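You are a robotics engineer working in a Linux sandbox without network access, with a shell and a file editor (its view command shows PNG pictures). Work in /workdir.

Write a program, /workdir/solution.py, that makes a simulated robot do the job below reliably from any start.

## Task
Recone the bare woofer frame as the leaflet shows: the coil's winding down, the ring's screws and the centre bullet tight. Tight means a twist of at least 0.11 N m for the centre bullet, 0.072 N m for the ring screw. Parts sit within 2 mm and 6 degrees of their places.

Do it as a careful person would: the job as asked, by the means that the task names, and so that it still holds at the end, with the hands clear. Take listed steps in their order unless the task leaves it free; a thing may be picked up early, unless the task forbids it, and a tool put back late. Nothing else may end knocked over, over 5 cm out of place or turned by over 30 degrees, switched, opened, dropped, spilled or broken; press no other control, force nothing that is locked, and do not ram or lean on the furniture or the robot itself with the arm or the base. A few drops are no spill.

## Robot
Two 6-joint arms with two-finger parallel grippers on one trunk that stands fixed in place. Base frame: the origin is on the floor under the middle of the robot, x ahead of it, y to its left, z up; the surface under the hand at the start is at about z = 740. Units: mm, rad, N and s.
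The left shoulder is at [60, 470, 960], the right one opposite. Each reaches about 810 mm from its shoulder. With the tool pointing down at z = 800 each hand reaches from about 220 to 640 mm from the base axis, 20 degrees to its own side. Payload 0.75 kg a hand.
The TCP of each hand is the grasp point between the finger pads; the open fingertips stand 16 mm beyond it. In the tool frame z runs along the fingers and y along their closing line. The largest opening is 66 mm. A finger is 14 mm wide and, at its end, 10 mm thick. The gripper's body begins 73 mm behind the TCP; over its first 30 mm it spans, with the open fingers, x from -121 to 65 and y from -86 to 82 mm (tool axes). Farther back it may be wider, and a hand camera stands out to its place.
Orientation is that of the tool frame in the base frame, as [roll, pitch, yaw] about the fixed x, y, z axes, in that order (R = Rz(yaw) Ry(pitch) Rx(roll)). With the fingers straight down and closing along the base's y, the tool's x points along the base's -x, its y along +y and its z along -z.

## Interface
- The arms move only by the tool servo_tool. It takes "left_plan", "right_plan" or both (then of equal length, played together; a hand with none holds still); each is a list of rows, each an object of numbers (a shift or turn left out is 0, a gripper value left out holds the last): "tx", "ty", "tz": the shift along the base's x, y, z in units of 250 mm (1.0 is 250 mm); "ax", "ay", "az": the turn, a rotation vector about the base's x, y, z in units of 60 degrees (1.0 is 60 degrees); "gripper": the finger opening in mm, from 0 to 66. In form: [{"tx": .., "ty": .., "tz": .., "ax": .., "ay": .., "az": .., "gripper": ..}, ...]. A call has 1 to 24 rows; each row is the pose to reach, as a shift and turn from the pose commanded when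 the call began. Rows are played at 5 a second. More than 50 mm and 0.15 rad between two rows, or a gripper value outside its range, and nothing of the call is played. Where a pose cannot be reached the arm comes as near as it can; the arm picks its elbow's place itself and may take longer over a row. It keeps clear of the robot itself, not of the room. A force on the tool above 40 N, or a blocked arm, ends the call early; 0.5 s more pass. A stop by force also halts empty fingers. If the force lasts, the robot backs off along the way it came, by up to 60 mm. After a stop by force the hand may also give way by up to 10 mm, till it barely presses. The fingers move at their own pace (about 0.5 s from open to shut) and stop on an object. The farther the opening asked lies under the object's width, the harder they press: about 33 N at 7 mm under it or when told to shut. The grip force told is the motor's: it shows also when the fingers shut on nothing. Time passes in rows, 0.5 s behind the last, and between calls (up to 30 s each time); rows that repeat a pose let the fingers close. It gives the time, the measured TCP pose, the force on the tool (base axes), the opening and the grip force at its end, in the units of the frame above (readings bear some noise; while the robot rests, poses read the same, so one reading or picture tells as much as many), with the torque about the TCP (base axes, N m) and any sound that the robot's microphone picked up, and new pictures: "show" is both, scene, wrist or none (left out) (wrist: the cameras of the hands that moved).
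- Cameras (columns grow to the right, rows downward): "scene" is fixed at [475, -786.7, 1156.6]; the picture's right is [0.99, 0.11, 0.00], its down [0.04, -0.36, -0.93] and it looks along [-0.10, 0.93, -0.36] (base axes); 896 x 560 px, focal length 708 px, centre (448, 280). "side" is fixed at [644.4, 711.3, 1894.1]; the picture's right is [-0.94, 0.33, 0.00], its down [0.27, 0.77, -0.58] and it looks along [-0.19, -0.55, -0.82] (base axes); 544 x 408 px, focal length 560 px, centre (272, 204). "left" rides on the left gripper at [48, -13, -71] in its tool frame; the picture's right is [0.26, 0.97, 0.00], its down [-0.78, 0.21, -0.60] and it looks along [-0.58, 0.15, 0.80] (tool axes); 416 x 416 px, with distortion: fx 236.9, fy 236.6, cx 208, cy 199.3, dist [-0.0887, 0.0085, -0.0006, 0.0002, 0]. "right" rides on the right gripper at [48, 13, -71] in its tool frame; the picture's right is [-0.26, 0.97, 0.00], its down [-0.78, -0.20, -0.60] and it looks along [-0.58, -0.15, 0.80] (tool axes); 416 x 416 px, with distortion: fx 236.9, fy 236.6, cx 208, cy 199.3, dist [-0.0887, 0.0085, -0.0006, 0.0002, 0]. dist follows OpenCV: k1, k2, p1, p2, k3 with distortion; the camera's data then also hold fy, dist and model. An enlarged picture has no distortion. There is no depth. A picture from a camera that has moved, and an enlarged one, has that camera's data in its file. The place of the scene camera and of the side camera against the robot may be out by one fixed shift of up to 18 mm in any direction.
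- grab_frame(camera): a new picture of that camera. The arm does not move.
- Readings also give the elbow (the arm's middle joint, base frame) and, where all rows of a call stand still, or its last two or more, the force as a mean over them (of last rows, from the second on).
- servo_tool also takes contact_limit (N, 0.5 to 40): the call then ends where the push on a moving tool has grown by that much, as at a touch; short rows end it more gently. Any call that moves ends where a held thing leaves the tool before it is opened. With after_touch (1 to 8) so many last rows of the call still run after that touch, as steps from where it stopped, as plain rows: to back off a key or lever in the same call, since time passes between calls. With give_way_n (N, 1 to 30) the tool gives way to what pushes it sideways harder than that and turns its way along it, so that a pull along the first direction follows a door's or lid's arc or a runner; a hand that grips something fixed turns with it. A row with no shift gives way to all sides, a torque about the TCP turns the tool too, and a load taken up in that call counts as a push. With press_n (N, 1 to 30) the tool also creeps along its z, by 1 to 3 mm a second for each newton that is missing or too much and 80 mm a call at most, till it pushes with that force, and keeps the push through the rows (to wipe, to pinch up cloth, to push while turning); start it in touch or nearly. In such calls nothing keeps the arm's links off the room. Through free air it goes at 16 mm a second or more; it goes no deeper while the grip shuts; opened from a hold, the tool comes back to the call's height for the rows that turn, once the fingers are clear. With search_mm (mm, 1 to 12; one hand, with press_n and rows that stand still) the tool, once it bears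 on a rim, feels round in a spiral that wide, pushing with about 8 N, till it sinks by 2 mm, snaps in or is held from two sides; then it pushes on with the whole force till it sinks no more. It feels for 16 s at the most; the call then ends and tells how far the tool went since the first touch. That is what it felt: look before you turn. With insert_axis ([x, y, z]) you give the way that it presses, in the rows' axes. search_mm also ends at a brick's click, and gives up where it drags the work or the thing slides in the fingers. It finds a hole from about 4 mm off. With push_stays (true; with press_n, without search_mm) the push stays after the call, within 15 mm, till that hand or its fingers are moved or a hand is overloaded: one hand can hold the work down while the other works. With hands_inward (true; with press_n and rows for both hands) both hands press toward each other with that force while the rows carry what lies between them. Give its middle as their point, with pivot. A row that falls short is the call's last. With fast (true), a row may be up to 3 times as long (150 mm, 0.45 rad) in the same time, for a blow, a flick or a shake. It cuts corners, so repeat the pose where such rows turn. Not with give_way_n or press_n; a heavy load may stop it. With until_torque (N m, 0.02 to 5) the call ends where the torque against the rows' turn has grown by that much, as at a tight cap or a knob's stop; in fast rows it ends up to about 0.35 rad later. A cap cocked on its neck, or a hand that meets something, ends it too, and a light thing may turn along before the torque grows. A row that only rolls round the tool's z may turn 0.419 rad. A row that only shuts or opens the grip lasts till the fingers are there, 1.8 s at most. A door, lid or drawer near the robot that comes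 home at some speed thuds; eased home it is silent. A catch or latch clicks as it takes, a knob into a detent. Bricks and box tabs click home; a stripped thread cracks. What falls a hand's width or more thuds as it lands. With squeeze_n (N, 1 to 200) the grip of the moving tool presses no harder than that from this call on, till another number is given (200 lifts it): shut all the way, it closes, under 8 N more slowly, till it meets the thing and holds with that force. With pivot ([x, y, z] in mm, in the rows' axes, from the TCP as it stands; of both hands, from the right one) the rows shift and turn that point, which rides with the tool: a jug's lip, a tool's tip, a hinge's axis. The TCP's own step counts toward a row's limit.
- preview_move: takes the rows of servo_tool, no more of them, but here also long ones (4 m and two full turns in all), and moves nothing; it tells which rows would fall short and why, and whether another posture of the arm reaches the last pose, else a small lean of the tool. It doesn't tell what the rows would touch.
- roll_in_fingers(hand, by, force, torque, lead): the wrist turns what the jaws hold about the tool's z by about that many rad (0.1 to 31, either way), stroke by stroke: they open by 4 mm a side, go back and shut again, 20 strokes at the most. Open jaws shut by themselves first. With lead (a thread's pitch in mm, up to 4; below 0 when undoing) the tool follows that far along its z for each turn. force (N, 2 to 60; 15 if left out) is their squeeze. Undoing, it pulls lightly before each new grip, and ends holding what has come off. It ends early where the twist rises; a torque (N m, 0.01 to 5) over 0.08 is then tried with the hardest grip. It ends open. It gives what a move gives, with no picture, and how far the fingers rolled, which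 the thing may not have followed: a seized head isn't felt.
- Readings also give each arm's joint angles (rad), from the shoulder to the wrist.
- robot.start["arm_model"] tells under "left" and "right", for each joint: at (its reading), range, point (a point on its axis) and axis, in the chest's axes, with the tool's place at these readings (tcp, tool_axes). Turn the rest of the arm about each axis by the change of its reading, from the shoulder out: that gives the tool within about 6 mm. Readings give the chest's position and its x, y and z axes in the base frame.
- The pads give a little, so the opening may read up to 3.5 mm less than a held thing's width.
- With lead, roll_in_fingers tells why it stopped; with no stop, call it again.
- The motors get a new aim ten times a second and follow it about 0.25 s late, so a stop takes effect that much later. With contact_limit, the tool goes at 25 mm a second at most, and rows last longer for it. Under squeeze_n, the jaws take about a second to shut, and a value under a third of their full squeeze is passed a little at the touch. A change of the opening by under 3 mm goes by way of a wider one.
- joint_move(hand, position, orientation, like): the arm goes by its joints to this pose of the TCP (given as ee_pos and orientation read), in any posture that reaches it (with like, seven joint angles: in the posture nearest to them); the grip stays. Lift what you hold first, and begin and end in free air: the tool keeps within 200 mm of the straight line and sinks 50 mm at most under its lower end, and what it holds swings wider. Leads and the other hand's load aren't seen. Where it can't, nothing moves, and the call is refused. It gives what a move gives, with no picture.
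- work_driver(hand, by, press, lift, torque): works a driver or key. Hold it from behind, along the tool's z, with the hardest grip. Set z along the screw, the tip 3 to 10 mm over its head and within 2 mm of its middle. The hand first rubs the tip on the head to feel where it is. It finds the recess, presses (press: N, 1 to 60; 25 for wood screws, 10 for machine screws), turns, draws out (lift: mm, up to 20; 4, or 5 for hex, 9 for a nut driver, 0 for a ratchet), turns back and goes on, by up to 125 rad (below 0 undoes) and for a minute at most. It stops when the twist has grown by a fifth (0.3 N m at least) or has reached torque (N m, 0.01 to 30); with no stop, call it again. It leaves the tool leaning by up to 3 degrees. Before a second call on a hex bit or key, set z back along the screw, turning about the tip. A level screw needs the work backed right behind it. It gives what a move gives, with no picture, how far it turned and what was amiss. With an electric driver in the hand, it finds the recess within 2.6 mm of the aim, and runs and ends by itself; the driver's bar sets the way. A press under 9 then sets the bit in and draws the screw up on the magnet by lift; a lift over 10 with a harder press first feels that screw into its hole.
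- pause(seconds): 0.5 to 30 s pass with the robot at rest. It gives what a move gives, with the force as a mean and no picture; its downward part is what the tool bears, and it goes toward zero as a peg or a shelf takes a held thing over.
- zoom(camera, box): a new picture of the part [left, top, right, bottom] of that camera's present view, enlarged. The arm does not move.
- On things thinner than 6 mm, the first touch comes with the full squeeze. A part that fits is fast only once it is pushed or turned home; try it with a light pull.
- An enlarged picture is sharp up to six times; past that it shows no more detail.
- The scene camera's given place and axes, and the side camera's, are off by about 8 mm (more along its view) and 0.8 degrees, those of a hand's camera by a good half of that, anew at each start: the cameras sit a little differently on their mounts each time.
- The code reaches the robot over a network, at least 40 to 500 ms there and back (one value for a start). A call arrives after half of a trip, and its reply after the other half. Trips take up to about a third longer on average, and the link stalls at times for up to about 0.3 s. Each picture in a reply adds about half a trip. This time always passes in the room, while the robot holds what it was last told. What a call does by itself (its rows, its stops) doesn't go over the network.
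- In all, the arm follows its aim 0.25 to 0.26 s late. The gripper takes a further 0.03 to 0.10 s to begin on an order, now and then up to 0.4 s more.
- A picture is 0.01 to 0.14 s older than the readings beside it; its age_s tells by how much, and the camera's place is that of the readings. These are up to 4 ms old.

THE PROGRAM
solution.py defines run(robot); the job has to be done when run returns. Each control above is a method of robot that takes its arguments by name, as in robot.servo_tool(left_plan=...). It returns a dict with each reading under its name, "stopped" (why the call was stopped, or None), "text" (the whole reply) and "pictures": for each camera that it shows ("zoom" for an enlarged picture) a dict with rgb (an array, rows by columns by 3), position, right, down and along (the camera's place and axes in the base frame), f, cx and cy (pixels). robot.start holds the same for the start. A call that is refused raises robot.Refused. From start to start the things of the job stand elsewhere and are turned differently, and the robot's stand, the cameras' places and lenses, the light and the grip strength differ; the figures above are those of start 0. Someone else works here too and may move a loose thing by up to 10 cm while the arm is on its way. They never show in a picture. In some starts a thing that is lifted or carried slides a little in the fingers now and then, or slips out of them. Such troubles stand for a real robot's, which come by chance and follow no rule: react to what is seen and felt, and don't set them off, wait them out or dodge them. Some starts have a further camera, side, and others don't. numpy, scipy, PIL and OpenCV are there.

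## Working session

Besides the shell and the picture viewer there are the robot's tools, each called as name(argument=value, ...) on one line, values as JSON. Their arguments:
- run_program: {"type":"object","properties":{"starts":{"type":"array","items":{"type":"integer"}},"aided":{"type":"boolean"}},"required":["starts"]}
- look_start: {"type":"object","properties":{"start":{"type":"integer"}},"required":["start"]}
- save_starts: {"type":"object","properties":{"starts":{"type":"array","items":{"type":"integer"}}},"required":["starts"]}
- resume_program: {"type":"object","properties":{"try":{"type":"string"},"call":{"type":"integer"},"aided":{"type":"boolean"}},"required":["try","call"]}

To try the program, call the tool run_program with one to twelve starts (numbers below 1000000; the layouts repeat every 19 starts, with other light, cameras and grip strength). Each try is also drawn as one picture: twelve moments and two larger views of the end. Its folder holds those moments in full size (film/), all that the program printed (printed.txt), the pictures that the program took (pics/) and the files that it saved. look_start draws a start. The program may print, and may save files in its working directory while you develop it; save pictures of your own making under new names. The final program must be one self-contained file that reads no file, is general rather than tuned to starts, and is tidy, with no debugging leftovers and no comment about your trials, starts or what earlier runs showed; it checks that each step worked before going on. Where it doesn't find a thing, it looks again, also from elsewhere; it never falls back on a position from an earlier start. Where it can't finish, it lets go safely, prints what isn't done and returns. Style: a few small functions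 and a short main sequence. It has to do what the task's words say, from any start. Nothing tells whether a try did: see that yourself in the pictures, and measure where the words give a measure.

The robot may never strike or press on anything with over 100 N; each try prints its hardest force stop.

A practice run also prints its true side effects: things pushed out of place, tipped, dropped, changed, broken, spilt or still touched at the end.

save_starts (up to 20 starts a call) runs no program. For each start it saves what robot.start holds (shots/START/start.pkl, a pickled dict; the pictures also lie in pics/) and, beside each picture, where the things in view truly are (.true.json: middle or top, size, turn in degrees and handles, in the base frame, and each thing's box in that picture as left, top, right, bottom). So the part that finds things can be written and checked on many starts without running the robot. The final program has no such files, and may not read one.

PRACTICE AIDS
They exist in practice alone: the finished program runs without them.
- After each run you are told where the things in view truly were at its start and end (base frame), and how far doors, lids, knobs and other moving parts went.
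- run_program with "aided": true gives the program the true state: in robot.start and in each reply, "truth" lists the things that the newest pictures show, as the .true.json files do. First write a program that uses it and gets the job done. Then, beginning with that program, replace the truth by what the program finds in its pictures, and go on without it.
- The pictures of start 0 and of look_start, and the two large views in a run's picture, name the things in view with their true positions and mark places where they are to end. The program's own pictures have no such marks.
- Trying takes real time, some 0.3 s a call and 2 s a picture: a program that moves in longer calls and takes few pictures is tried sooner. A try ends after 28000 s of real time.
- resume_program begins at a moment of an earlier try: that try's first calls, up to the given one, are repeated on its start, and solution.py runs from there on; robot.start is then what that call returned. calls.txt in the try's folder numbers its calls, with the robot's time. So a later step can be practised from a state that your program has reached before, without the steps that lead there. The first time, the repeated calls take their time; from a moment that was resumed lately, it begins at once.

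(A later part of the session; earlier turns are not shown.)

```bash
cd /workdir; wc -l src/*.py; cat src/i_handling.py
```

```text
   91 src/a_geometry.py
  188 src/b_arm.py
  151 src/c_parts.py
  137 src/d_vision.py
  149 src/e_finding.py
  202 src/f_planning.py
   69 src/g_calibrate.py
  115 src/h_survey.py
  275 src/i_handling.py
   62 src/z_main.py
 1439 total


# ---------------------------------------------------------------- handling

HOPS = [(0, 0), (0, 0), (0.8, 0), (-0.8, 0), (0, 0.8), (0, -0.8)]


def gauge_grip(arm, *others):
    """Measures how the held part sits in the fingers, as before or slid or tipped in them; returns whether it shows there."""
    def tipped(*turns):
        pinch = pose(shape.grip_height * UP)
        return [nudged(before @ pinch, np.r_[0, 0, 0, tool[:3, :2] @ angles]) @ inv(pinch) for angles in turns if shape is SCREW]

    shape, tool = arm.load.shape, arm.tool()
    before = tool @ arm.load.at
    likely = [shifted(before, -slid * UP) for slid in (0, 3, 6, 9)] + tipped((-0.08, 0), (0.08, 0))
    unlikely = [shifted(before, dragged * min(shape.radius / 2, 5) * tool[:3, 0]) for dragged in (-1, 1)]
    unlikely += tipped(*product((-0.16, 0, 0.16), (-0.2, 0, 0.2)))
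    views = [eyed(viewer, Part(shape, likely[1]), 9) for viewer in (arm, *others)]
    spread = {RING: [2, 0.6, 1.5, 0.03, 0.06, 0.03], SCREW: [1.5, 0.6, 0.5, 0.02, 0.06, 0]}.get(shape, [2, 0.6, 1.5, 0.01, 0.06, 0])
    spread = np.multiply(spread, 1 if others or shape is not RING else [1, 1, 0, 0, 0, 1])
    for poses in (likely, unlikely):
        guesses = [Part(shape, at, arm.load.sunk) for at in poses]
        shares = [refit(guess, views, spread, axes=tool[:3, :3]) for guess in guesses]
        if any(shares):
            shares[0] += 0.1 * (poses is likely)
            arm.load.at = inv(tool) @ guesses[np.argmax(shares)].at
            return True
    return False


def pinched(part, tool, spot):
    """A part's pose in the tool once the fingers have centred this spot of it. They square it, but tip a screw that stands on its end."""
    held = inv(tool) @ part.at
    axis, spot_held = held[:3, 2], placed(held, spot)
    lean = spot_held[1] / SCREW.grip_height if part.shape is SCREW and part.at[2, 2] > 0.9 else np.arcsin(axis[1])
    rotation = turn(lean * np.cross([0, 1, 0], axis) / norm(axis[::2])) @ held[:3, :3]
    return pose(spot_held * [1, 0, 1] - rotation @ spot, rotation)


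def lift(arm, room, part):
    """Lifts the held part, drawing it out first if it lies under the frame's rim."""
    away, start = (part.middle() - room.woofer.middle())[:2], arm.tool()
    under_rim = FRAME.radius + part.post()[3] + 8 - norm(away)
    if under_rim > 0 and not room.inside(part):
        start = shifted(start, under_rim * level(heading(away)))
        arm.move(shifted(start, 8 * UP), pace=6)
    arm.move(shifted(start, 30 * UP), pace=10)


def pick(arm, room, part, grip):
    shape, leans = part.shape, part.shape.leans / 5
    spread = np.array([3, 3, 60 * leans, leans, leans, 0.04])
    arm.grip(breadth(shape, grip) + 14)
    travel(arm, room, standoff(part.at @ grip))
    views = [eyed(arm, part, 10)]
    found = refit(part, views, spread, (6, 4, 2, 1, 0.5)) or shape is SCREW and slide(part, views) and refit(part, views, spread)
    if not found or shape is COIL and upend(part, views):
        raise Trouble(f"the {shape.name} is not as it was")
    arm.move(part.at @ grip @ pose([0, 0, -19]), pace=15)
    if not refit(part, [eyed(arm, part)], spread / 2, least=0.8 * shape.least):
        raise Trouble(f"the {shape.name} is no longer under the hand")
    if arm.approach(part.at @ grip, (part.at @ grip)[:3, 2]) > min(shape.height / 4 + 1.5, 8):
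        raise Trouble(f"the hand was held up over the {shape.name}")
    arm.grip(0, squeeze_n=20)
    arm.grip(0, squeeze_n=200 if shape in (RING, SCREW) or arm.opening > shape.width + 2 else 20)
    if not shape.width - 4 < arm.opening < breadth(shape, grip) + 2:
        raise Trouble(f"the fingers missed the {shape.name}")
    arm.load = Part(shape, pinched(part, arm.tool(), placed(grip, TIP)))
    lift(arm, room, part)
    gauge_grip(arm)


def aim_screw(arm, room, place):
    """Checks that the held screw still hangs straight, and corrects the woofer's place by a close look at the hole."""
    if not gauge_grip(arm):
        raise Trouble("the screw has swung in the fingers")
    expected = room.woofer.at @ shifted(place, (SCREW.entry - SCREW.seat) * UP)
    hole = Part(HOLE, expected)
    view = eyed(arm, hole)
    view.blank(placed(arm.tool(), arm.load.hull()))
    refit(hole, [view], [1, 1, 0.7, 0, 0, 0], (2, 1, 0.5))
    room.woofer.at = shifted(room.woofer.at, gap(expected, hole.at)[:3] * [1, 1, 0])


def insert(arm, room, place):
    """Sets the held part on its seat in the woofer, feeling round for the way in if it catches."""
    shape, woofer = arm.load.shape, room.woofer
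    place = inv(woofer.at) @ easiest(arm, room, Part(shape, woofer.at @ place), inv(arm.load.at))[1]

    def over(height, hop=(0, 0)):
        return shifted(woofer.at @ place, [*hop, height - shape.seat]) @ inv(arm.load.at)

    for hop in HOPS:
        arm.load.sunk = 0
        travel(arm, room, lifted(arm, over(105), 0))
        watch_woofer(arm, room)
        gauge_grip(arm, *[room.other(arm)] * (shape is not SCREW))
        high = lifted(arm, over(105), 0)
        arm.follow(arm.line(high) + arm.line(over(shape.entry + 21, hop), 15, high))
        aim_screw(arm, room, place) if shape is SCREW else gauge_grip(arm)
        arm.approach(over(shape.entry + 1, hop), push=shape.push)
        if arm.approach(over(shape.seat, hop), till=shape.drop, push=shape.push, pace=3) < shape.proud:
            arm.load.sunk = shape.sunk
            if shape is not SCREW or gauge_grip(arm):
                return
        arm.move(shifted(arm.tool(), (shape.entry - shape.seat + 6) * UP), pace=10)
    raise Trouble(f"the {shape.name} does not go down to its seat")


def let_go(arm):
    arm.load = None
    arm.relax()
    arm.grip(min(arm.opening + 12, 66))
    arm.move(standoff(arm.tool()), pace=12)


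def set_down(arm, room, part):
    """Sets the held part down on the bench, in this pose or a like one."""
    part.at = easiest(arm, room, part, inv(arm.load.at))[1]
    travel(arm, room, shifted(part.at, 25 * UP) @ inv(arm.load.at))
    arm.approach(part.at @ inv(arm.load.at), till=-1, push=0.5, pace=4)
    room.parts.append(part)


def seated(room, part, place):
    miss = (room.woofer.at @ place - part.at)[:3]
    return norm(miss[:2, 3]) < 2 and abs(miss[2, 3]) < 2 and norm(miss[:, 2]) < 6 * DEGREE


def sighted(arm, room, shape, place):
    """The part that was just let go at a place in the woofer, as it shows from where the hand is or else from closer views."""
    watch_woofer(arm, room)
    part = Part(shape, room.woofer.at @ place, shape.sunk)
    views = [eyed(viewer, part) for viewer in room.arms]
    if refit(part, views, [2, 2, 3, 0.04, 0.04, 0.02 * (shape is RING)], least=0.8 * shape.least) and seated(room, part, place):
        return part
    return examine(room, shape, placed(room.woofer.at, place[:3, 3]), shape.sunk)


def carry(room, parts, places):
    """Takes one of the parts to one of the places in the woofer, or a stop nearer to that, and looks where it has got to."""
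    arm, part, grip, goal = plan(room, parts, places)
    try:
        try:
            pick(arm, room, part, grip)
        finally:
            room.parts.remove(part)
        if isinstance(goal, Part):
            return set_down(arm, room, goal)
        insert(arm, room, places[goal])
    except Trouble:
        if arm.load:
            stops = stops_for(room, part) if part.shape is SCREW or room.inside(part) else []
            set_down(arm, room, min(stops, key=lambda stop: easiest(arm, room, stop, inv(arm.load.at))[0], default=part))
        raise
    finally:
        let_go(arm)
    if part.shape is RING:
        room.woofer.shape = RINGED_FRAME
    room.add(sighted(arm, room, part.shape, places[goal]))


# ---------------------------------------------------------------- tightening

ROLLS = np.arange(-2.7, 2.71, 0.3)


def stances(room, part):
    """Ways to turn a part: their cost, the arm, the tool's pose in the woofer at the start of a stroke, and the stroke's angle.

    A stroke should not begin or end with the fingers straight across the ring, where they could slip down astride it.
    """
    spot, posts = placed(room.woofer.at, np.r_[part.at[:2, 3], part.shape.turn_height]), room.posts([room.woofer])
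    for arm in room.arms:
        for tilt in np.radians([0, 1, 2]):
            rotation = hand_down(heading(spot - arm.shoulder), tilt)
            tool = pose(spot - rotation @ [0, 0, 16], rotation)
            if arm.span(tool) < 580:
                rolled = [tool @ pose(rotation=about_z(angle)) for angle in ROLLS]
                clear = [room.crowding(hand_points(arm, there, part.shape.width + 10), posts) < 0.2 for there in rolled]
                across = [abs((spot - room.woofer.middle())[:2] @ there[:2, 1]) > 0.96 * HOLE_CIRCLE for there in rolled]
                for first, last in combinations(range(len(ROLLS)), 2):
                    sweep, aside = ROLLS[last] - ROLLS[first], abs(ROLLS[last] + ROLLS[first])
                    if sweep < 3.7 and all(clear[first:last + 1]):
                        cost = arm.awkwardness(tool) + 8 * tilt + 1 / sweep + aside / 100 + 0.1 * (across[first] or across[last])
                        yield cost, arm, inv(room.woofer.at) @ rolled[first], sweep


def draw_near(room, part):
    """Slides the woofer a little, by its ring, toward the arm that is nearest to a part in it."""
    wrist = placed(room.woofer.at, np.r_[part.at[:2, 3], part.shape.turn_height + HAND + 16])
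    arm = min(room.arms, key=lambda arm: norm(arm.shoulder - wrist))
    pull = level(heading(arm.shoulder - wrist)) * np.clip(norm(arm.shoulder - wrist) - 568, 15, 45)
    tools = [at @ grip_on(RING, 0, side=side) for at in Part(RING, pose(68 * UP)).like_poses() for side in (-1, 1)]
    tool = min(tools, key=lambda tool: arm.awkwardness(room.woofer.at @ tool) - (room.woofer.at @ tool)[:3, 3] @ pull / 1000)
    arm.grip(RING.width + 12)
    travel(arm, room, shifted(room.woofer.at @ tool, 45 * UP))
    watch_woofer(arm, room)
    arm.move(shifted(room.woofer.at @ tool, 18 * UP), pace=15)
    arm.approach(room.woofer.at @ tool)
    arm.grip(0, squeeze_n=20)
    start = arm.tool()
    arm.move(shifted(start, pull), pace=5)
    room.woofer.at = shifted(room.woofer.at, gap(start, arm.tool())[:3] * [1, 1, 0])
    let_go(arm)


def roll(arm, angle, opening, pace=0.4, **options):
    """Opens or shuts the fingers and turns the hand about them; returns how far it turned."""
    count, start = int(abs(angle) / pace) + 1, arm.q[5]
    steps = [np.r_[0, 0, 0, arm.command[:3, 2] * angle * i / count] for i in range(count + 1)]
    arm.play(steps[:1] + steps[:23], gripper=opening, **options)
    return arm.q[5] - start


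def take_stance(room, part):
    """Brings the open fingers down round a threaded part; returns the arm, its pose and the angle of its strokes."""
    if not any(stances(room, part)):
        draw_near(room, part)
    _, arm, tool, sweep = min(stances(room, part), key=lambda option: option[0], default=[None] * 4)
    if not arm:
        raise Trouble(f"no arm can turn the {part.shape.name}")
    arm.grip(part.shape.width + 16)
    travel(arm, room, lifted(arm, shifted(room.woofer.at @ tool, 45 * UP), 0))
    arm.order(forward(arm.q), arm.angles)
    watch_woofer(arm, room)
    tool = room.woofer.at @ tool
    if not arm.move(shifted(tool, 18 * UP), pace=12) or arm.approach(tool, till=0.5, push=0.5) > 4:
        raise Trouble(f"the hand was held up over the {part.shape.name}")
    arm.grip(part.shape.width + 6)
    return arm, tool, sweep


def stroke(arm, part, sweep):
    """Grips and turns, near the thread's end only till the part holds against its twist; returns whether it held, and whether at once."""
    shape, command = part.shape, arm.command
    arm.grip(0, squeeze_n=200)
    if abs(arm.opening - shape.width + 1) > 3:
        raise Trouble(f"the fingers missed the {shape.name}")
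    gently = {"pace": shape.pace, "until_torque": shape.torque} if part.turned + sweep > shape.thread + shape.surplus else {}
    turned = roll(arm, sweep, 0, **gently)
    part.turned, held = part.turned + turned, bool(arm.reply["stopped"])
    if held:  # the stop has turned it back a little
        arm.order(command @ pose(rotation=about_z(turned)), arm.angles)
        part.turned += roll(arm, min(shape.cinch, max(sweep - turned, 0.1)), 0)
    return held, turned < 1 and arm.opening > shape.width - 4


def run_down(arm, part, tool, sweep):
    """Turns a part down its thread, stroke by stroke, till it holds twice running or the full grip has slipped round it."""
    shape, angle, held_before = part.shape, arm.q[5], False
    ample = shape.thread + shape.surplus + 13
    for _ in range(int(ample / sweep) + 9):
        arm.hover(shifted(tool, min(part.turned / shape.thread, 1) * (shape.home - shape.seat) * UP))
        held, at_once = stroke(arm, part, sweep)
        if held and held_before and at_once or not held and part.turned > ample and arm.opening > shape.width - 4:
            return
        held_before = held
        roll(arm, angle - arm.q[5], shape.width + 6)
    raise Trouble(f"the {shape.name} does not get tight")


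def tighten(room, part):
    """Tightens a part, whose pose is given in the woofer, and looks whether it has gone all the way down."""
    shape, part.turned = part.shape, min(part.turned, part.shape.thread)
    arm, tool, sweep = take_stance(room, part)
    try:
        run_down(arm, part, tool, sweep)
    finally:
        let_go(arm)
    home = shifted(part.at, (shape.home - shape.seat) * UP)
    seen = sighted(arm, room, shape, home)
    if not seen or not seated(room, seen, home):
        raise Trouble(f"the {shape.name} has not gone all the way down")
```

```bash
cd /workdir; cat src/z_main.py; cat src/c_parts.py; cat dev/ed.py
```

```text
# ---------------------------------------------------------------- the job

def persist(room, step, *arguments, tries=4):
    """Tries a step a few times, and differently after a trouble."""
    for count in range(tries):
        try:
            room.whim = 0.15 * bool(count)
            if room.astray:
                find_woofer(room, [room.woofer.shape, FRAME], heading(room.woofer.at[:3, 0]))
            return step(room, *arguments)
        except Trouble as trouble:
            if count == tries - 1:
                raise
            print(f"Trying again: {trouble}.")


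def strike_off(room, shape, places):
    """Strikes off the places in the woofer where a part of this shape has been seen to sit."""
    for part, place in product(room.loose(shape), places):
        if seated(room, part, place):
            room.parts.remove(part)
            room.wanted.remove(shape)
            places[:] = [other for other in places if other is not place]
    room.woofer.shape = FRAME if RING in room.wanted else RINGED_FRAME


def fill(room, shape, places):
    """Brings parts of this shape to the places in the woofer."""
    for _ in range(3 * len(places) + 1):
        if room.missing(shape):
            gather(room, shape, places)
        strike_off(room, shape, places)
        if not places:
            return
        if not room.loose(shape):
            raise Trouble(f"the {shape.name} is not to be seen")
        carry(room, room.loose(shape), places)
    raise Trouble(f"the {shape.name} does not get to its place")


def mount(room, shape):
    places = [pose(spot + shape.seat * UP) for spot in (INSERTS if shape is SCREW else np.zeros((1, 3)))]
    persist(room, fill, shape, list(places), tries=5 + len(places))
    places.sort(key=lambda place: min(norm(placed(room.woofer.at, place[:3, 3]) - arm.shoulder) for arm in room.arms))
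    for place in places * bool(shape.thread):
        persist(room, tighten, Part(shape, place))


def run(robot):
    room, left = Room(robot), [COIL, SPIDER, CONE, RING, SCREW, BULLET]
    try:
        persist(room, prepare)
        while left:
            mount(room, left[0])
            left.pop(0)
    except (Trouble, robot.Refused) as trouble:
        print(f"Stopped: {trouble}. Not done: {', '.join(shape.name for shape in left)}.")
    for arm in room.arms:
        with suppress(Trouble, robot.Refused):
            rest(arm, room)


# ---------------------------------------------------------------- the parts

# Edge colours are mixes of red, green and blue that rise where an outline is crossed outward.
BRIGHTER = np.array([1, 1, 1]) / 3
GREENER = np.array([-1, 1, 0.0])
BLUER = np.array([-0.5, -0.5, 1])
NEAR, FAR, ALL = 1, -1, 0

# Tones are greenness, blueness and brightness against the bench's: their middles and their spreads.
BARE = (0, 0, 0), (0.07, 0.07, 0.7)
BLACK = (-0.16, 0.07, -0.85), (0.12, 0.12, 0.5)
RED = (-1.07, -0.5, -0.3), (0.35, 0.3, 1)
YELLOW = (-0.38, -0.97, -0.5), (0.2, 0.3, 1)
AMBER = (-0.47, -0.68, -0.5), (0.15, 0.22, 0.8)
WOOD = (-0.39, -0.45, -0.05), (0.12, 0.15, 0.5)
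STEEL = (-0.14, 0.05, 0), (0.08, 0.07, 0.7)
PAPER = (-0.17, 0, 0.25), (0.08, 0.1, 0.4)


def silhouette(body, eye, spacing):
    """Points round a convex turned body as seen from eye, and the outward normals of the planes of sight there."""
    rims = np.vstack([radius * level(np.linspace(0, 2 * np.pi, 32, endpoint=False)) + z * UP for radius, z in body])
    axes = np.linalg.svd([rims.mean(axis=0) - eye])[2]
    seen = (rims - eye) @ axes.T
    corners = rims[cv2.convexHull(np.float32(seen[:, 1:] / seen[:, :1]), returnPoints=False)[:, 0]]
    sides = np.roll(corners, -1, axis=0) - corners
    ends = np.cumsum(norm(sides @ axes[1:].T, axis=1))
    along = np.interp(np.arange(0, ends[-1], spacing), np.r_[0, ends], np.arange(len(ends) + 1))
    which = along.astype(int)
    points = corners[which] + (along - which)[:, None] * sides[which]
    normals = np.cross(points - eye, sides[which])
    return points, normals * np.sign(normals @ (eye - rims.mean(axis=0)))[:, None]


@dataclass(eq=False)
class Shape:
    """A turned part, with its origin under its middle. Heights in the woofer count from the frame's foot."""
    name: str
    radius: float
    height: float
    mark: tuple  # its tone, and the height and the two radii at which that shows from above
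    circles: list = ()  # edges: radius, z, side that shows, colour, and a middle if off the axis
    bodies: list = ()  # convex bodies whose silhouettes show, the upper first, each as its corners (radius, z)
    holes: tuple = ()  # how many there are on the hole circle, their height and the colour that stands out there
    least: float = 0.4  # the share of its outline that must be found
    stands: float = 0  # how high over the bench it waits
    leans: float = 0  # and how far from level
    lies: float = 0  # the tilt at which it lies if it can fall over
    skew: float = 0  # how far askew the fingers may take it where there is no other way
    slant: float = 0.55  # how far the hand may lean in the woofer
    grip_height: float = 0  # where the fingers end on it
    width: float = 0  # how wide it is there
    entry: float = 0  # the height of its bottom where it first meets the woofer
    seat: float = 0  # where it comes to rest
    drop: float = -3  # how high over that the fingers stop lowering it
    proud: float = 2.5  # how high over it they may be held up
    push: float = 3  # how hard they then push
    home: float = 0  # where it is tight, if it has a thread
    thread: float = 0  # the angle that takes it there
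    surplus: float = 0  # how much farther the fingers turn, slipping round it, before they try its twist
    sunk: float = 0  # how much of it the woofer then hides
    turn_height: float = 0  # where in the woofer the fingers end as they begin to turn it
    torque: float = 0  # the twist that it must hold against, over and above the wrist's friction of about 0.13 N m
    pace: float = 0  # the angle of a row in trying that
    cinch: float = 0  # and the angle by which it is then turned on, up to the end of the stroke

    def hull(self):
        rim = self.radius * level(np.linspace(0, 2 * np.pi, 16, endpoint=False))
        return np.vstack([rim, rim + self.height * UP])

    def resting(self, spot, headings):
        """The poses in which it can stand or lie over a spot."""
        yield pose(spot)
        for angle in np.linspace(0, 2 * np.pi, headings * bool(self.lies), endpoint=False):
            lowest = (np.vstack(self.bodies) @ [-np.sin(self.lies), np.cos(self.lies)]).min()
            yield pose(spot - self.height / 2 * level(angle) - lowest * UP, about_z(angle) @ about_y(self.lies))

    def outline(self, eye, lowest=0):
        """Points on the edges seen from eye, the outward normals of the planes of sight there, and their colours."""
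        points, normals, colours = [np.zeros((0, 3))], [np.zeros((0, 3))], []
        for radius, z, side, colour, *middle in self.circles:
            outward = level(np.linspace(0, 2 * np.pi, int(24 + 2 * radius), endpoint=False))
            spots = radius * outward + z * UP + sum(middle)
            across = np.cross(np.cross(UP, outward), eye - spots) * np.sign(eye[2] - z)
            seen = side * np.sum(outward * (eye - spots), axis=1) * (eye[2] - z) >= 0 if side else np.full(len(spots), eye[2] > z)
            points += [spots[seen]]
            normals += [across[seen]]
            colours += [colour] * seen.sum()
        for body in self.bodies:
            spots, across = silhouette(body, eye, self.radius / 8)
            seen = ((spots - eye) @ normals[-1].T > 0).any(axis=1) | (body is self.bodies[0])
            points += [spots[seen]]
            normals += [across[seen]]
            colours += [GREENER] * seen.sum()
        shown = np.vstack(points)[:, 2] >= lowest
        return np.vstack(points)[shown], np.vstack(normals)[shown], np.array(colours)[shown]


HOLE_CIRCLE = 68.0
HOLES = HOLE_CIRCLE * level(np.pi / 4 * np.arange(8))
INSERTS = HOLES[::2]
FRAME = Shape("frame", 75, 72, (BLACK, 65, 63, 74),
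              [(74.7, 65, FAR, BRIGHTER), (74.7, 54, NEAR, BRIGHTER)]
              + [(4.66, 65, ALL, -BRIGHTER, spot) for spot in INSERTS] + [(3.26, 65, ALL, BRIGHTER, spot) for spot in INSERTS],
              holes=(4, 65, -BLUER))
COIL = Shape("coil", 14.5, 40, (AMBER, 39, 11, 15),
             [(12.4, 40, ALL, BRIGHTER)], [[(14.3, 0.5), (14.3, 40)]],
             lies=1.571, skew=0.5, slant=0.6, grip_height=27, width=28.6, entry=26, seat=12, sunk=15)
SPIDER = Shape("spider", 29, 8, (YELLOW, 4, 16, 28),
               [(28.6, 2, FAR, BLUER), (28.7, 0.3, NEAR, BLUER), (18.5, 8, ALL, -BRIGHTER), (15, 8, ALL, BRIGHTER)],
               stands=10, slant=0.45, grip_height=3.3, width=37, entry=52, seat=34)
CONE = Shape("cone", 61.5, 28, (BLACK, 20, 28, 60),
             [(61.2, 22, FAR, BRIGHTER), (61.2, 19.5, NEAR, BRIGHTER), (21, 28, ALL, -BRIGHTER), (18.5, 28, ALL, BRIGHTER)],
             stands=4, leans=0.2, slant=0.45, grip_height=17, width=42, entry=52, seat=42, sunk=23)
RING = Shape("ring", 75, 8, (RED, 6, 60, 74),
             [(74.8, 7.6, FAR, GREENER), (74.8, 0, NEAR, GREENER), (58.6, 7.6, NEAR, -GREENER), (58.6, 0, FAR, -GREENER)]
             + [(3.3, 7.6, NEAR, BRIGHTER, spot) for spot in HOLES],
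             holes=(8, 7.6, -BRIGHTER), grip_height=1.5, width=16.2, entry=72, seat=65, drop=2.5, proud=6.2)
RINGED_FRAME = Shape("frame", 75, 78, (RED, 72, 60, 74), [(radius, z + 65, *rest) for radius, z, *rest in RING.circles],
                     holes=(8, 72.6, -BRIGHTER))
HOLE = Shape("hole", 3.2, 0, (RED, 0, 3, 6), [(3.15, 0, ALL, BRIGHTER)], least=0.55)
SCREW = Shape("screw", 4.5, 18, (STEEL, 15, 0, 4.5), [(3.6, 18, ALL, BRIGHTER), (2.85, 18, ALL, BRIGHTER)],
              [[(4.5, 14), (4.5, 17.1), (3.6, 18)], [(1.5, 0), (2.47, 1.1), (2.47, 14)]],
              least=0.6, lies=1.42, skew=1.4, slant=1.1, grip_height=13, width=8.6, entry=73, seat=64, proud=5.8, push=0.5,
              home=59, thread=38.2, surplus=13, sunk=13, turn_height=75.5, torque=0.03, pace=0.4, cinch=3.6)
BULLET = Shape("bullet", 11.5, 74, (STEEL, 64, 0, 10), bodies=[[(11.5, 0), (11.5, 61), (10.4, 66.1), (7.8, 70.4), (4.2, 73.2), (1, 74.2)]],
               least=0.3, lies=1.571, skew=0.5, slant=0.9, grip_height=48, width=23, entry=52, seat=30,
               home=26, thread=25, surplus=-3, sunk=46, turn_height=80, torque=0.06, pace=0.06, cinch=0.12)


class Part:
    """A thing of the job, where it was last seen, and how much of it is hidden from below."""

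    def __init__(self, shape, at, sunk=0):
        self.shape, self.at, self.sunk, self.turned = shape, at, sunk, 0.0

    def middle(self):
        return placed(self.at, self.shape.height / 2 * UP)

    def hull(self):
        return placed(self.at, self.shape.hull())

    def post(self):
        return post(*self.middle()[:2], self.hull()[:, 2].max(), norm((self.hull() - self.middle())[:, :2], axis=1).max())

    def like_poses(self):
        """Its pose, turned about its axis in the ways that make no difference."""
        count = self.shape.holes[0] if self.shape.holes else 36 if abs(self.at[2, 2]) > 0.9 else 2
        return [self.at @ pose(rotation=about_z(2 * np.pi * i / count)) for i in range(count)]
def sub(f,a,b,n=1):
    f=f if '/' in f else [x for x in __import__('glob').glob('/workdir/src/*.py') if x.split('/')[-1].startswith(f)][0]
    s=open(f).read(); assert s.count(a)>=1,(f,a); assert n==0 or s.count(a)==n,(f,a,s.count(a)); open(f,'w').write(s.replace(a,b))
def cut(f,start,end,new):
    f=f if '/' in f else [x for x in __import__('glob').glob('/workdir/src/*.py') if x.split('/')[-1].startswith(f)][0]
    s=open(f).read(); a=s.index(start); b=s.index(end,a) if end else len(s); open(f,'w').write(s[:a]+new+s[b:])
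```

```bash
cd /workdir; cat src/b_arm.py
```

```text
# ---------------------------------------------------------------- arms

UPPER_ARM, UPPER_ARM_BEND, FOREARM, HAND = 305.85, 0.196, 300.0, 199.8
REACH = 597.0
JOINT_GIVE = np.array([4.0, 7.5, 5.0, 25.0, 13.0, 0.0]) / 1000  # rad of lag for each N m
LEAD_UP = np.array([1.5, 8.0, 5.0, 2.0, 4.0, 2.0]) / 1000  # lag at which friction lets a joint go
LEAD_DOWN = np.array([1.5, 22.0, 5.0, 2.0, 4.0, 2.0]) / 1000
EASE = np.array([0, -30.5, -6.5, 0, 0, 0]) / 1000  # how far the command is ahead where friction bears none of the arm's weight
TIP = np.array([3.3, 0, 16])  # the middle of the fingers' ends
ROW_UNITS = np.repeat([250, np.pi / 3], 3)
DEGREE = np.pi / 180
ERROR_SPREAD = np.r_[np.array([1, 1, 1, 3, 3, 3]) * DEGREE, [4.0] * 3, [0.5 * DEGREE] * 2, [4.0] * 3, [0.5 * DEGREE] * 3]


def forward(q):
    """The tool's pose, seen from the shoulder, at these six joint angles."""
    waist, pitch = about_z(q[0]), q[1] + q[2]
    wrist = waist @ (UPPER_ARM * about_y(q[1] + UPPER_ARM_BEND)[:, 2] + FOREARM * about_y(pitch)[:, 2])
    rotation = waist @ about_y(pitch) @ about_z(q[3]) @ about_y(q[4]) @ about_z(q[5])
    return pose(wrist + HAND * rotation[:, 2], rotation)


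def backward(tool):
    """The joint angles, elbow up, for a tool pose seen from the shoulder."""
    wrist = tool[:3, 3] - HAND * tool[:3, 2]
    span = min(norm(wrist), UPPER_ARM + FOREARM - 1e-3)
    bend = np.arccos((span ** 2 - UPPER_ARM ** 2 - FOREARM ** 2) / (2 * UPPER_ARM * FOREARM))
    upper = np.arctan2(norm(wrist[:2]), wrist[2]) - np.arctan2(FOREARM * np.sin(bend), UPPER_ARM + FOREARM * np.cos(bend))
    rest = (about_z(heading(wrist)) @ about_y(upper + bend)).T @ tool[:3, :3]
    return np.array([heading(wrist), upper - UPPER_ARM_BEND, bend + UPPER_ARM_BEND, heading(rest[:, 2]),
                     np.arccos(np.clip(rest[2, 2], -1, 1)), np.arctan2(rest[2, 1], -rest[2, 0])])


def jacobian(q):
    return np.array([gap(forward(q), forward(q + step)) for step in np.eye(6) * 1e-5]).T / 1e-5


def lead(travel):
    """How far the command must run ahead of joints that are to travel this way."""
    return np.where(travel > 0, LEAD_UP, LEAD_DOWN) * np.clip(travel / 0.004, -1, 1)


def camera_pose(picture):
    axes = np.array([picture["right"], picture["down"], picture["along"]]).T
    return pose(picture["position"], Rotation.from_matrix(axes).as_matrix())


class Arm:
    """One arm. Its poses are true ones: the readings, corrected by the calibrated errors."""

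    def __init__(self, robot, name):
        self.robot, self.name = robot, name
        self.side = 1 if name == "left" else -1
        self.shoulder = np.array(robot.start["arm_model"][name]["point"][1]) + robot.start["chest position"]
        self.error = np.zeros(len(ERROR_SPREAD))
        self.load, self.sightings, self.resting = None, [], False
        self.lens = robot.start["pictures"][name]
        self.note(robot.start)
        self.command = forward(self.q)
        self.mount = inv(shifted(forward(self.q), self.shoulder)) @ camera_pose(self.lens)

    def note(self, reply):
        rotation = Rotation.from_euler("xyz", reply[self.name + "_orientation"]).as_matrix()
        self.q = backward(pose(reply[self.name + "_ee_pos"] - self.shoulder, rotation))
        self.opening, self.angles = reply[self.name + "_gripper_width"], list(reply[self.name + "_joint angles"])
        self.reply, self.force = reply, np.array(reply[self.name + "_wrist_force"])
        moment = reply[self.name + "_moment"] - np.cross(HAND * rotation[:, 2], self.force) / 1000
        self.lag = -JOINT_GIVE * (jacobian(self.q).T @ np.r_[self.force / 1000, moment])
        return reply

    def base(self, error):
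        return pose(self.shoulder + error[6:9], turn([error[9], error[10], 0]))

    def tool(self, q=None, error=None):
        q, error = self.q if q is None else q, self.error if error is None else error
        return self.base(error) @ forward(q + error[:6])

    def eye(self, error=None):
        """The hand camera's pose in the tool frame."""
        return nudged(self.mount, (self.error if error is None else error)[11:])

    def joints(self, tool):
        return backward(inv(self.base(self.error)) @ tool) - self.error[:6]

    def span(self, tool):
        """How far the wrist is from the shoulder at this pose."""
        return norm(tool[:3, 3] - HAND * tool[:3, 2] - self.shoulder - self.error[6:9])

    def awkwardness(self, tool):
        """Small where the arm is at ease in this pose, and infinite where it is out of reach."""
        if not 200 < self.span(tool) < REACH:
            return np.inf
        q = self.joints(tool)
        if q[1] > 1.2 or abs(q[3]) > 1.6 or not 0.3 < q[4] < 2.1 or max(abs(q[5]), abs(q[5] + q[3] * np.cos(q[4]))) > 2.85:
            return np.inf
        return 0.03 * abs(q[3]) + 0.015 * abs(q[5]) + 0.3 * max(0, (self.span(tool) - 555) / 30) ** 2

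    def call(self, control, **arguments):
        try:
            return self.note(control(**arguments))
        except self.robot.Refused as refusal:
            raise Trouble(f"the {self.name} arm refused a move ({refusal})") from None

    def play(self, steps, gripper=None, **options):
        """Plays rows given as steps, in mm and rad, from the present command."""
        rows = [dict(zip(("tx", "ty", "tz", "ax", "ay", "az"), map(float, step / ROW_UNITS))) for step in steps]
        if gripper is not None:
            rows = [dict(row, gripper=float(gripper)) for row in rows]
        reply = self.call(self.robot.servo_tool, **{self.name + "_plan": rows}, **options)
        self.command = nudged(self.command, steps[-1])
        if self.load and self.opening < 0.35 * self.load.shape.width:
            lost, self.load = self.load, None
            raise Trouble(f"the {lost.shape.name} slipped out of the fingers")
        return reply

    def order(self, command, like):
        """Commands a pose outright, as the arm reads it. Only from here to the next stop is the command known exactly."""
        position, angles = command[:3, 3] + self.shoulder, Rotation.from_matrix(command[:3, :3]).as_euler("xyz")
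        self.call(self.robot.joint_move, hand=self.name, position=position.tolist(), orientation=angles.tolist(), like=like)
        self.command = command

    def follow(self, path):
        """Plays a path of joint angles, leading each joint so that friction does not bend it; returns whether the arm kept to it."""
        for first in range(0, len(path), 22):
            part, command = [self.q] + path[first:first + 22], forward(self.q + self.lag)
            steps = [gap(command, forward(b + lead((b - a) * len(path)))) for a, b in zip(part, part[1:])]
            if self.play([steps[0] / 2] + steps + steps[-1:])["stopped"] or norm(gap(forward(self.q), forward(part[-1]))[3:]) > 0.15:
                return False
        return True

    def line(self, goal, pace=25.0, start=None):
        start = self.tool() if start is None else start
        step = gap(start, goal)
        count = int(max(norm(step[:3]) / pace, norm(step[3:]) / 0.09)) + 1
        return [self.joints(nudged(start, step * (i + 1) / count)) for i in range(count)]

    def arc(self, goal, start=None):
        start, end = self.q if start is None else self.joints(start), self.joints(goal)
        poses = [forward(q) for q in np.linspace(start, end, 9)]
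        steps = np.array([gap(a, b) for a, b in zip(poses, poses[1:])])
        count = int(8 * max(norm(steps[:, :3], axis=1).max() / 28, norm(steps[:, 3:], axis=1).max() / 0.11)) + 1
        return list(np.linspace(start, end, count + 1)[1:])

    def move(self, goal, pace=25.0):
        return self.follow(self.line(goal, pace))

    def stride(self, goal, way, length):
        """One short step along a way. It also takes off half of what the fingers' ends, or the held part, are off the line to a pose."""
        front = self.load.at if self.load else pose(TIP)
        miss = gap(self.tool() @ front, goal @ front)
        step = np.r_[0.55 * (miss[:3] - miss[:3] @ way * way) + length * way, 0.3 * miss[3:]]
        step = gap(self.tool(), nudged(self.tool() @ front, step) @ inv(front))
        self.play([step / 2, step])

    def approach(self, goal, way=-UP, till=0.0, push=3.0, pace=5.0):
        """Strides on till the hand is only so far short of a pose, or something bears it with this push; returns how far it is."""
        friction = 1000 * LEAD_DOWN[1] / JOINT_GIVE[1] / norm(placed(goal, [0, 0, -HAND])[:2] - self.shoulder[:2])
        short = [gap(self.tool(), goal)[:3] @ way]
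        while short[-1] > till + 0.7 and len(short) < 30:
            self.stride(goal, way, (short[-1] - till) / np.ceil((short[-1] - till) / pace))
            short.append(gap(self.tool(), goal)[:3] @ way)
            patience = 3 if self.force[2] > friction + push else 8
            if self.reply["stopped"] or len(short) >= patience and short[-patience] - short[-1] < 1.5:
                break
        return short[-1]

    def hover(self, goal):
        """Homes in on a near pose by waist and wrist. The shoulder is only urged toward its height, so that a touch bends nothing."""
        weights = np.array([1, 1, 0.5, 15, 15, 15])
        for count in range(4):
            miss = gap(self.tool(), goal)
            if count and norm(miss[:2]) < 0.7 and miss[2] > -3:
                break
            effect = jacobian(self.q + self.error[:6]) * [1, 0, 0, 1, 1, 1] * weights[:, None]
            travel = np.clip(np.linalg.lstsq(effect, miss * [1, 1, 0, 1, 1, 1] * weights, rcond=None)[0], -0.03, 0.03)
            aim = self.q + travel + EASE * (0.3 + self.span(goal) / 760)
            aim[1:3] += np.clip(-0.006 * miss[2], -0.011, 0.023), self.joints(goal)[2] - self.q[2]
            led, eased = (gap(self.command, forward(aim + share * lead(travel))) for share in (1, 0))
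            self.play([led, led, eased])

    def relax(self):
        """Stops pushing: the command goes most of the way to where the arm is."""
        step = 0.6 * gap(forward(self.q + self.lag), forward(self.q))
        self.play([step / 2, step, step])

    def grip(self, opening, **options):
        return self.play([np.zeros(6)] * 2, gripper=opening, **options)
```

```bash
cd /workdir; cat dev/e20.py | head -150; ls runs | tail -15; cat dev/q82.py; diff <(cat src_035/i_handling.py) src/i_handling.py
```

```text
# the full job, traced; with aid, the truth is logged after some strokes
def near_state(room,arm,why):
    T=truth_now(G['R'],room.other(arm).name); c=arm.tool()[:3,3]; F=T.get('frame',[None])[0]
    S=[t for t in T.get('screw',[])+T.get('bullet',[]) if norm((t['centre']-c)[:2])<14 and t['centre'][2]>790]
    say('   ST',why,[short(t) for t in S+[F] if t],[(t['yaw']-F['yaw'])%360 for t in S if F])
_stroke=stroke
def stroke(arm,part,*a):
    r=_stroke(arm,part,*a); why=f'turned {part.turned:.2f} held {r[0]}'
    if 'truth' in G['R'].start: near_state(G['room'],arm,why)
    else: say('   ST',why,[],[])
    return r
_run=run
def run(robot): recorded(robot,_run)
037_start75
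037_start77
037_start95
038_start209
038_start210
038_start211
038_start212
038_start213
038_start214
038_start215
038_start216
038_start220
038_start222
038_start223
038_start226
import re,glob,sys,numpy as np
rows=[]
for f in sorted(glob.glob(sys.argv[1] if len(sys.argv)>1 else 'runs/03[23]_start*/out.txt')):
    cur=None; S=[]; pend=[]
    for l in open(f):
        if l.startswith('> tighten'):
            cur='bullet' if 'bullet' in l else 'screw'; key=l.split('cpu')[1].split(None,1)[1]
            if not S or S[-1][0]!=key: S.append([key,[]])
        m=re.match(r'\s+roll (\d+) (\S+) (\S+) (\{.*\}) tw (\S+) (STOP)?',l)
        if m and float(m[2])>0: pend.append((float(m[3]),float(m[5])))
        m=re.match(r'\s+ST turned (\S+) held (\w+) \[(.*)\] \[(.*)\]',l)
        if m:
            y=re.findall(r'[-\d.]+',m[4].replace('float64',''))
            if cur=='screw': S[-1][1].append((float(m[1]),m[2]=='True',float(y[0]) if y else np.nan,pend))
            pend=[]
    for k,s in S:
        if not s: continue
        tot=[s[0][3][0][0]]
        for a,b in zip(s,s[1:]): tot.append(tot[-1]+np.radians((a[2]-b[2]+60)%360-60))
        rows.append((tot[-1],f[5:8]+f[14:-8],' '.join(f"{t:.1f}({'+'.join('%.1f'%r[0] for r in x[3])}{'*'*x[1]} {x[3][-1][1]:.2f})" for t,x in zip(tot,s) if x[0]>30),round(tot[7]-s[7][0],1) if len(s)>7 else None))
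for r in sorted(rows,key=lambda r:np.nan_to_num(r[0])): print('%.1f'%r[0],r[1],r[3],r[2])
40a41,50
> def lift(arm, room, part):
>     """Lifts the held part, drawing it out first if it lies under the frame's rim."""
>     away, start = (part.middle() - room.woofer.middle())[:2], arm.tool()
>     under_rim = FRAME.radius + part.post()[3] + 8 - norm(away)
>     if under_rim > 0 and not room.inside(part):
>         start = shifted(start, under_rim * level(heading(away)))
>         arm.move(shifted(start, 8 * UP), pace=6)
>     arm.move(shifted(start, 30 * UP), pace=10)
> 
> 
60c70
<     arm.move(shifted(arm.tool(), 30 * UP), pace=10)
---
>     lift(arm, room, part)
160c170,173
<     """Ways to turn a part: their cost, the arm, the tool's pose in the woofer at the start of a stroke, and the stroke's angle."""
---
>     """Ways to turn a part: their cost, the arm, the tool's pose in the woofer at the start of a stroke, and the stroke's angle.
> 
>     A stroke should not begin or end with the fingers straight across the ring, where they could slip down astride it.
>     """
168a182
>                 across = [abs((spot - room.woofer.middle())[:2] @ there[:2, 1]) > 0.96 * HOLE_CIRCLE for there in rolled]
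172c186,187
<                         yield arm.awkwardness(tool) + 8 * tilt + 1 / sweep + aside / 100, arm, inv(room.woofer.at) @ rolled[first], sweep
---
>                         cost = arm.awkwardness(tool) + 8 * tilt + 1 / sweep + aside / 100 + 0.1 * (across[first] or across[last])
>                         yield cost, arm, inv(room.woofer.at) @ rolled[first], sweep
220c235
< def stroke(arm, part, sweep, pace):
---
> def stroke(arm, part, sweep):
226c241,242
<     turned = roll(arm, sweep, 0, pace, **{"until_torque": shape.torque} if part.turned + sweep > shape.thread - 3 else {})
---
>     gently = {"pace": shape.pace, "until_torque": shape.torque} if part.turned + sweep > shape.thread + shape.surplus else {}
>     turned = roll(arm, sweep, 0, **gently)
230c246
<         roll(arm, min(shape.cinch, max(sweep - turned, 0.1)), 0)
---
>         part.turned += roll(arm, min(shape.cinch, max(sweep - turned, 0.1)), 0)
237c253,254
<     for _ in range(int(shape.thread / sweep) + 10):
---
>     ample = shape.thread + shape.surplus + 13
>     for _ in range(int(ample / sweep) + 9):
239,240c256,257
<         held, at_once = stroke(arm, part, sweep, shape.pace if held_before else 0.4)
<         if held and held_before and at_once or not held and part.turned > shape.thread + 10 and arm.opening > shape.width - 4:
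---
>         held, at_once = stroke(arm, part, sweep)
>         if held and held_before and at_once or not held and part.turned > ample and arm.opening > shape.width - 4:
```

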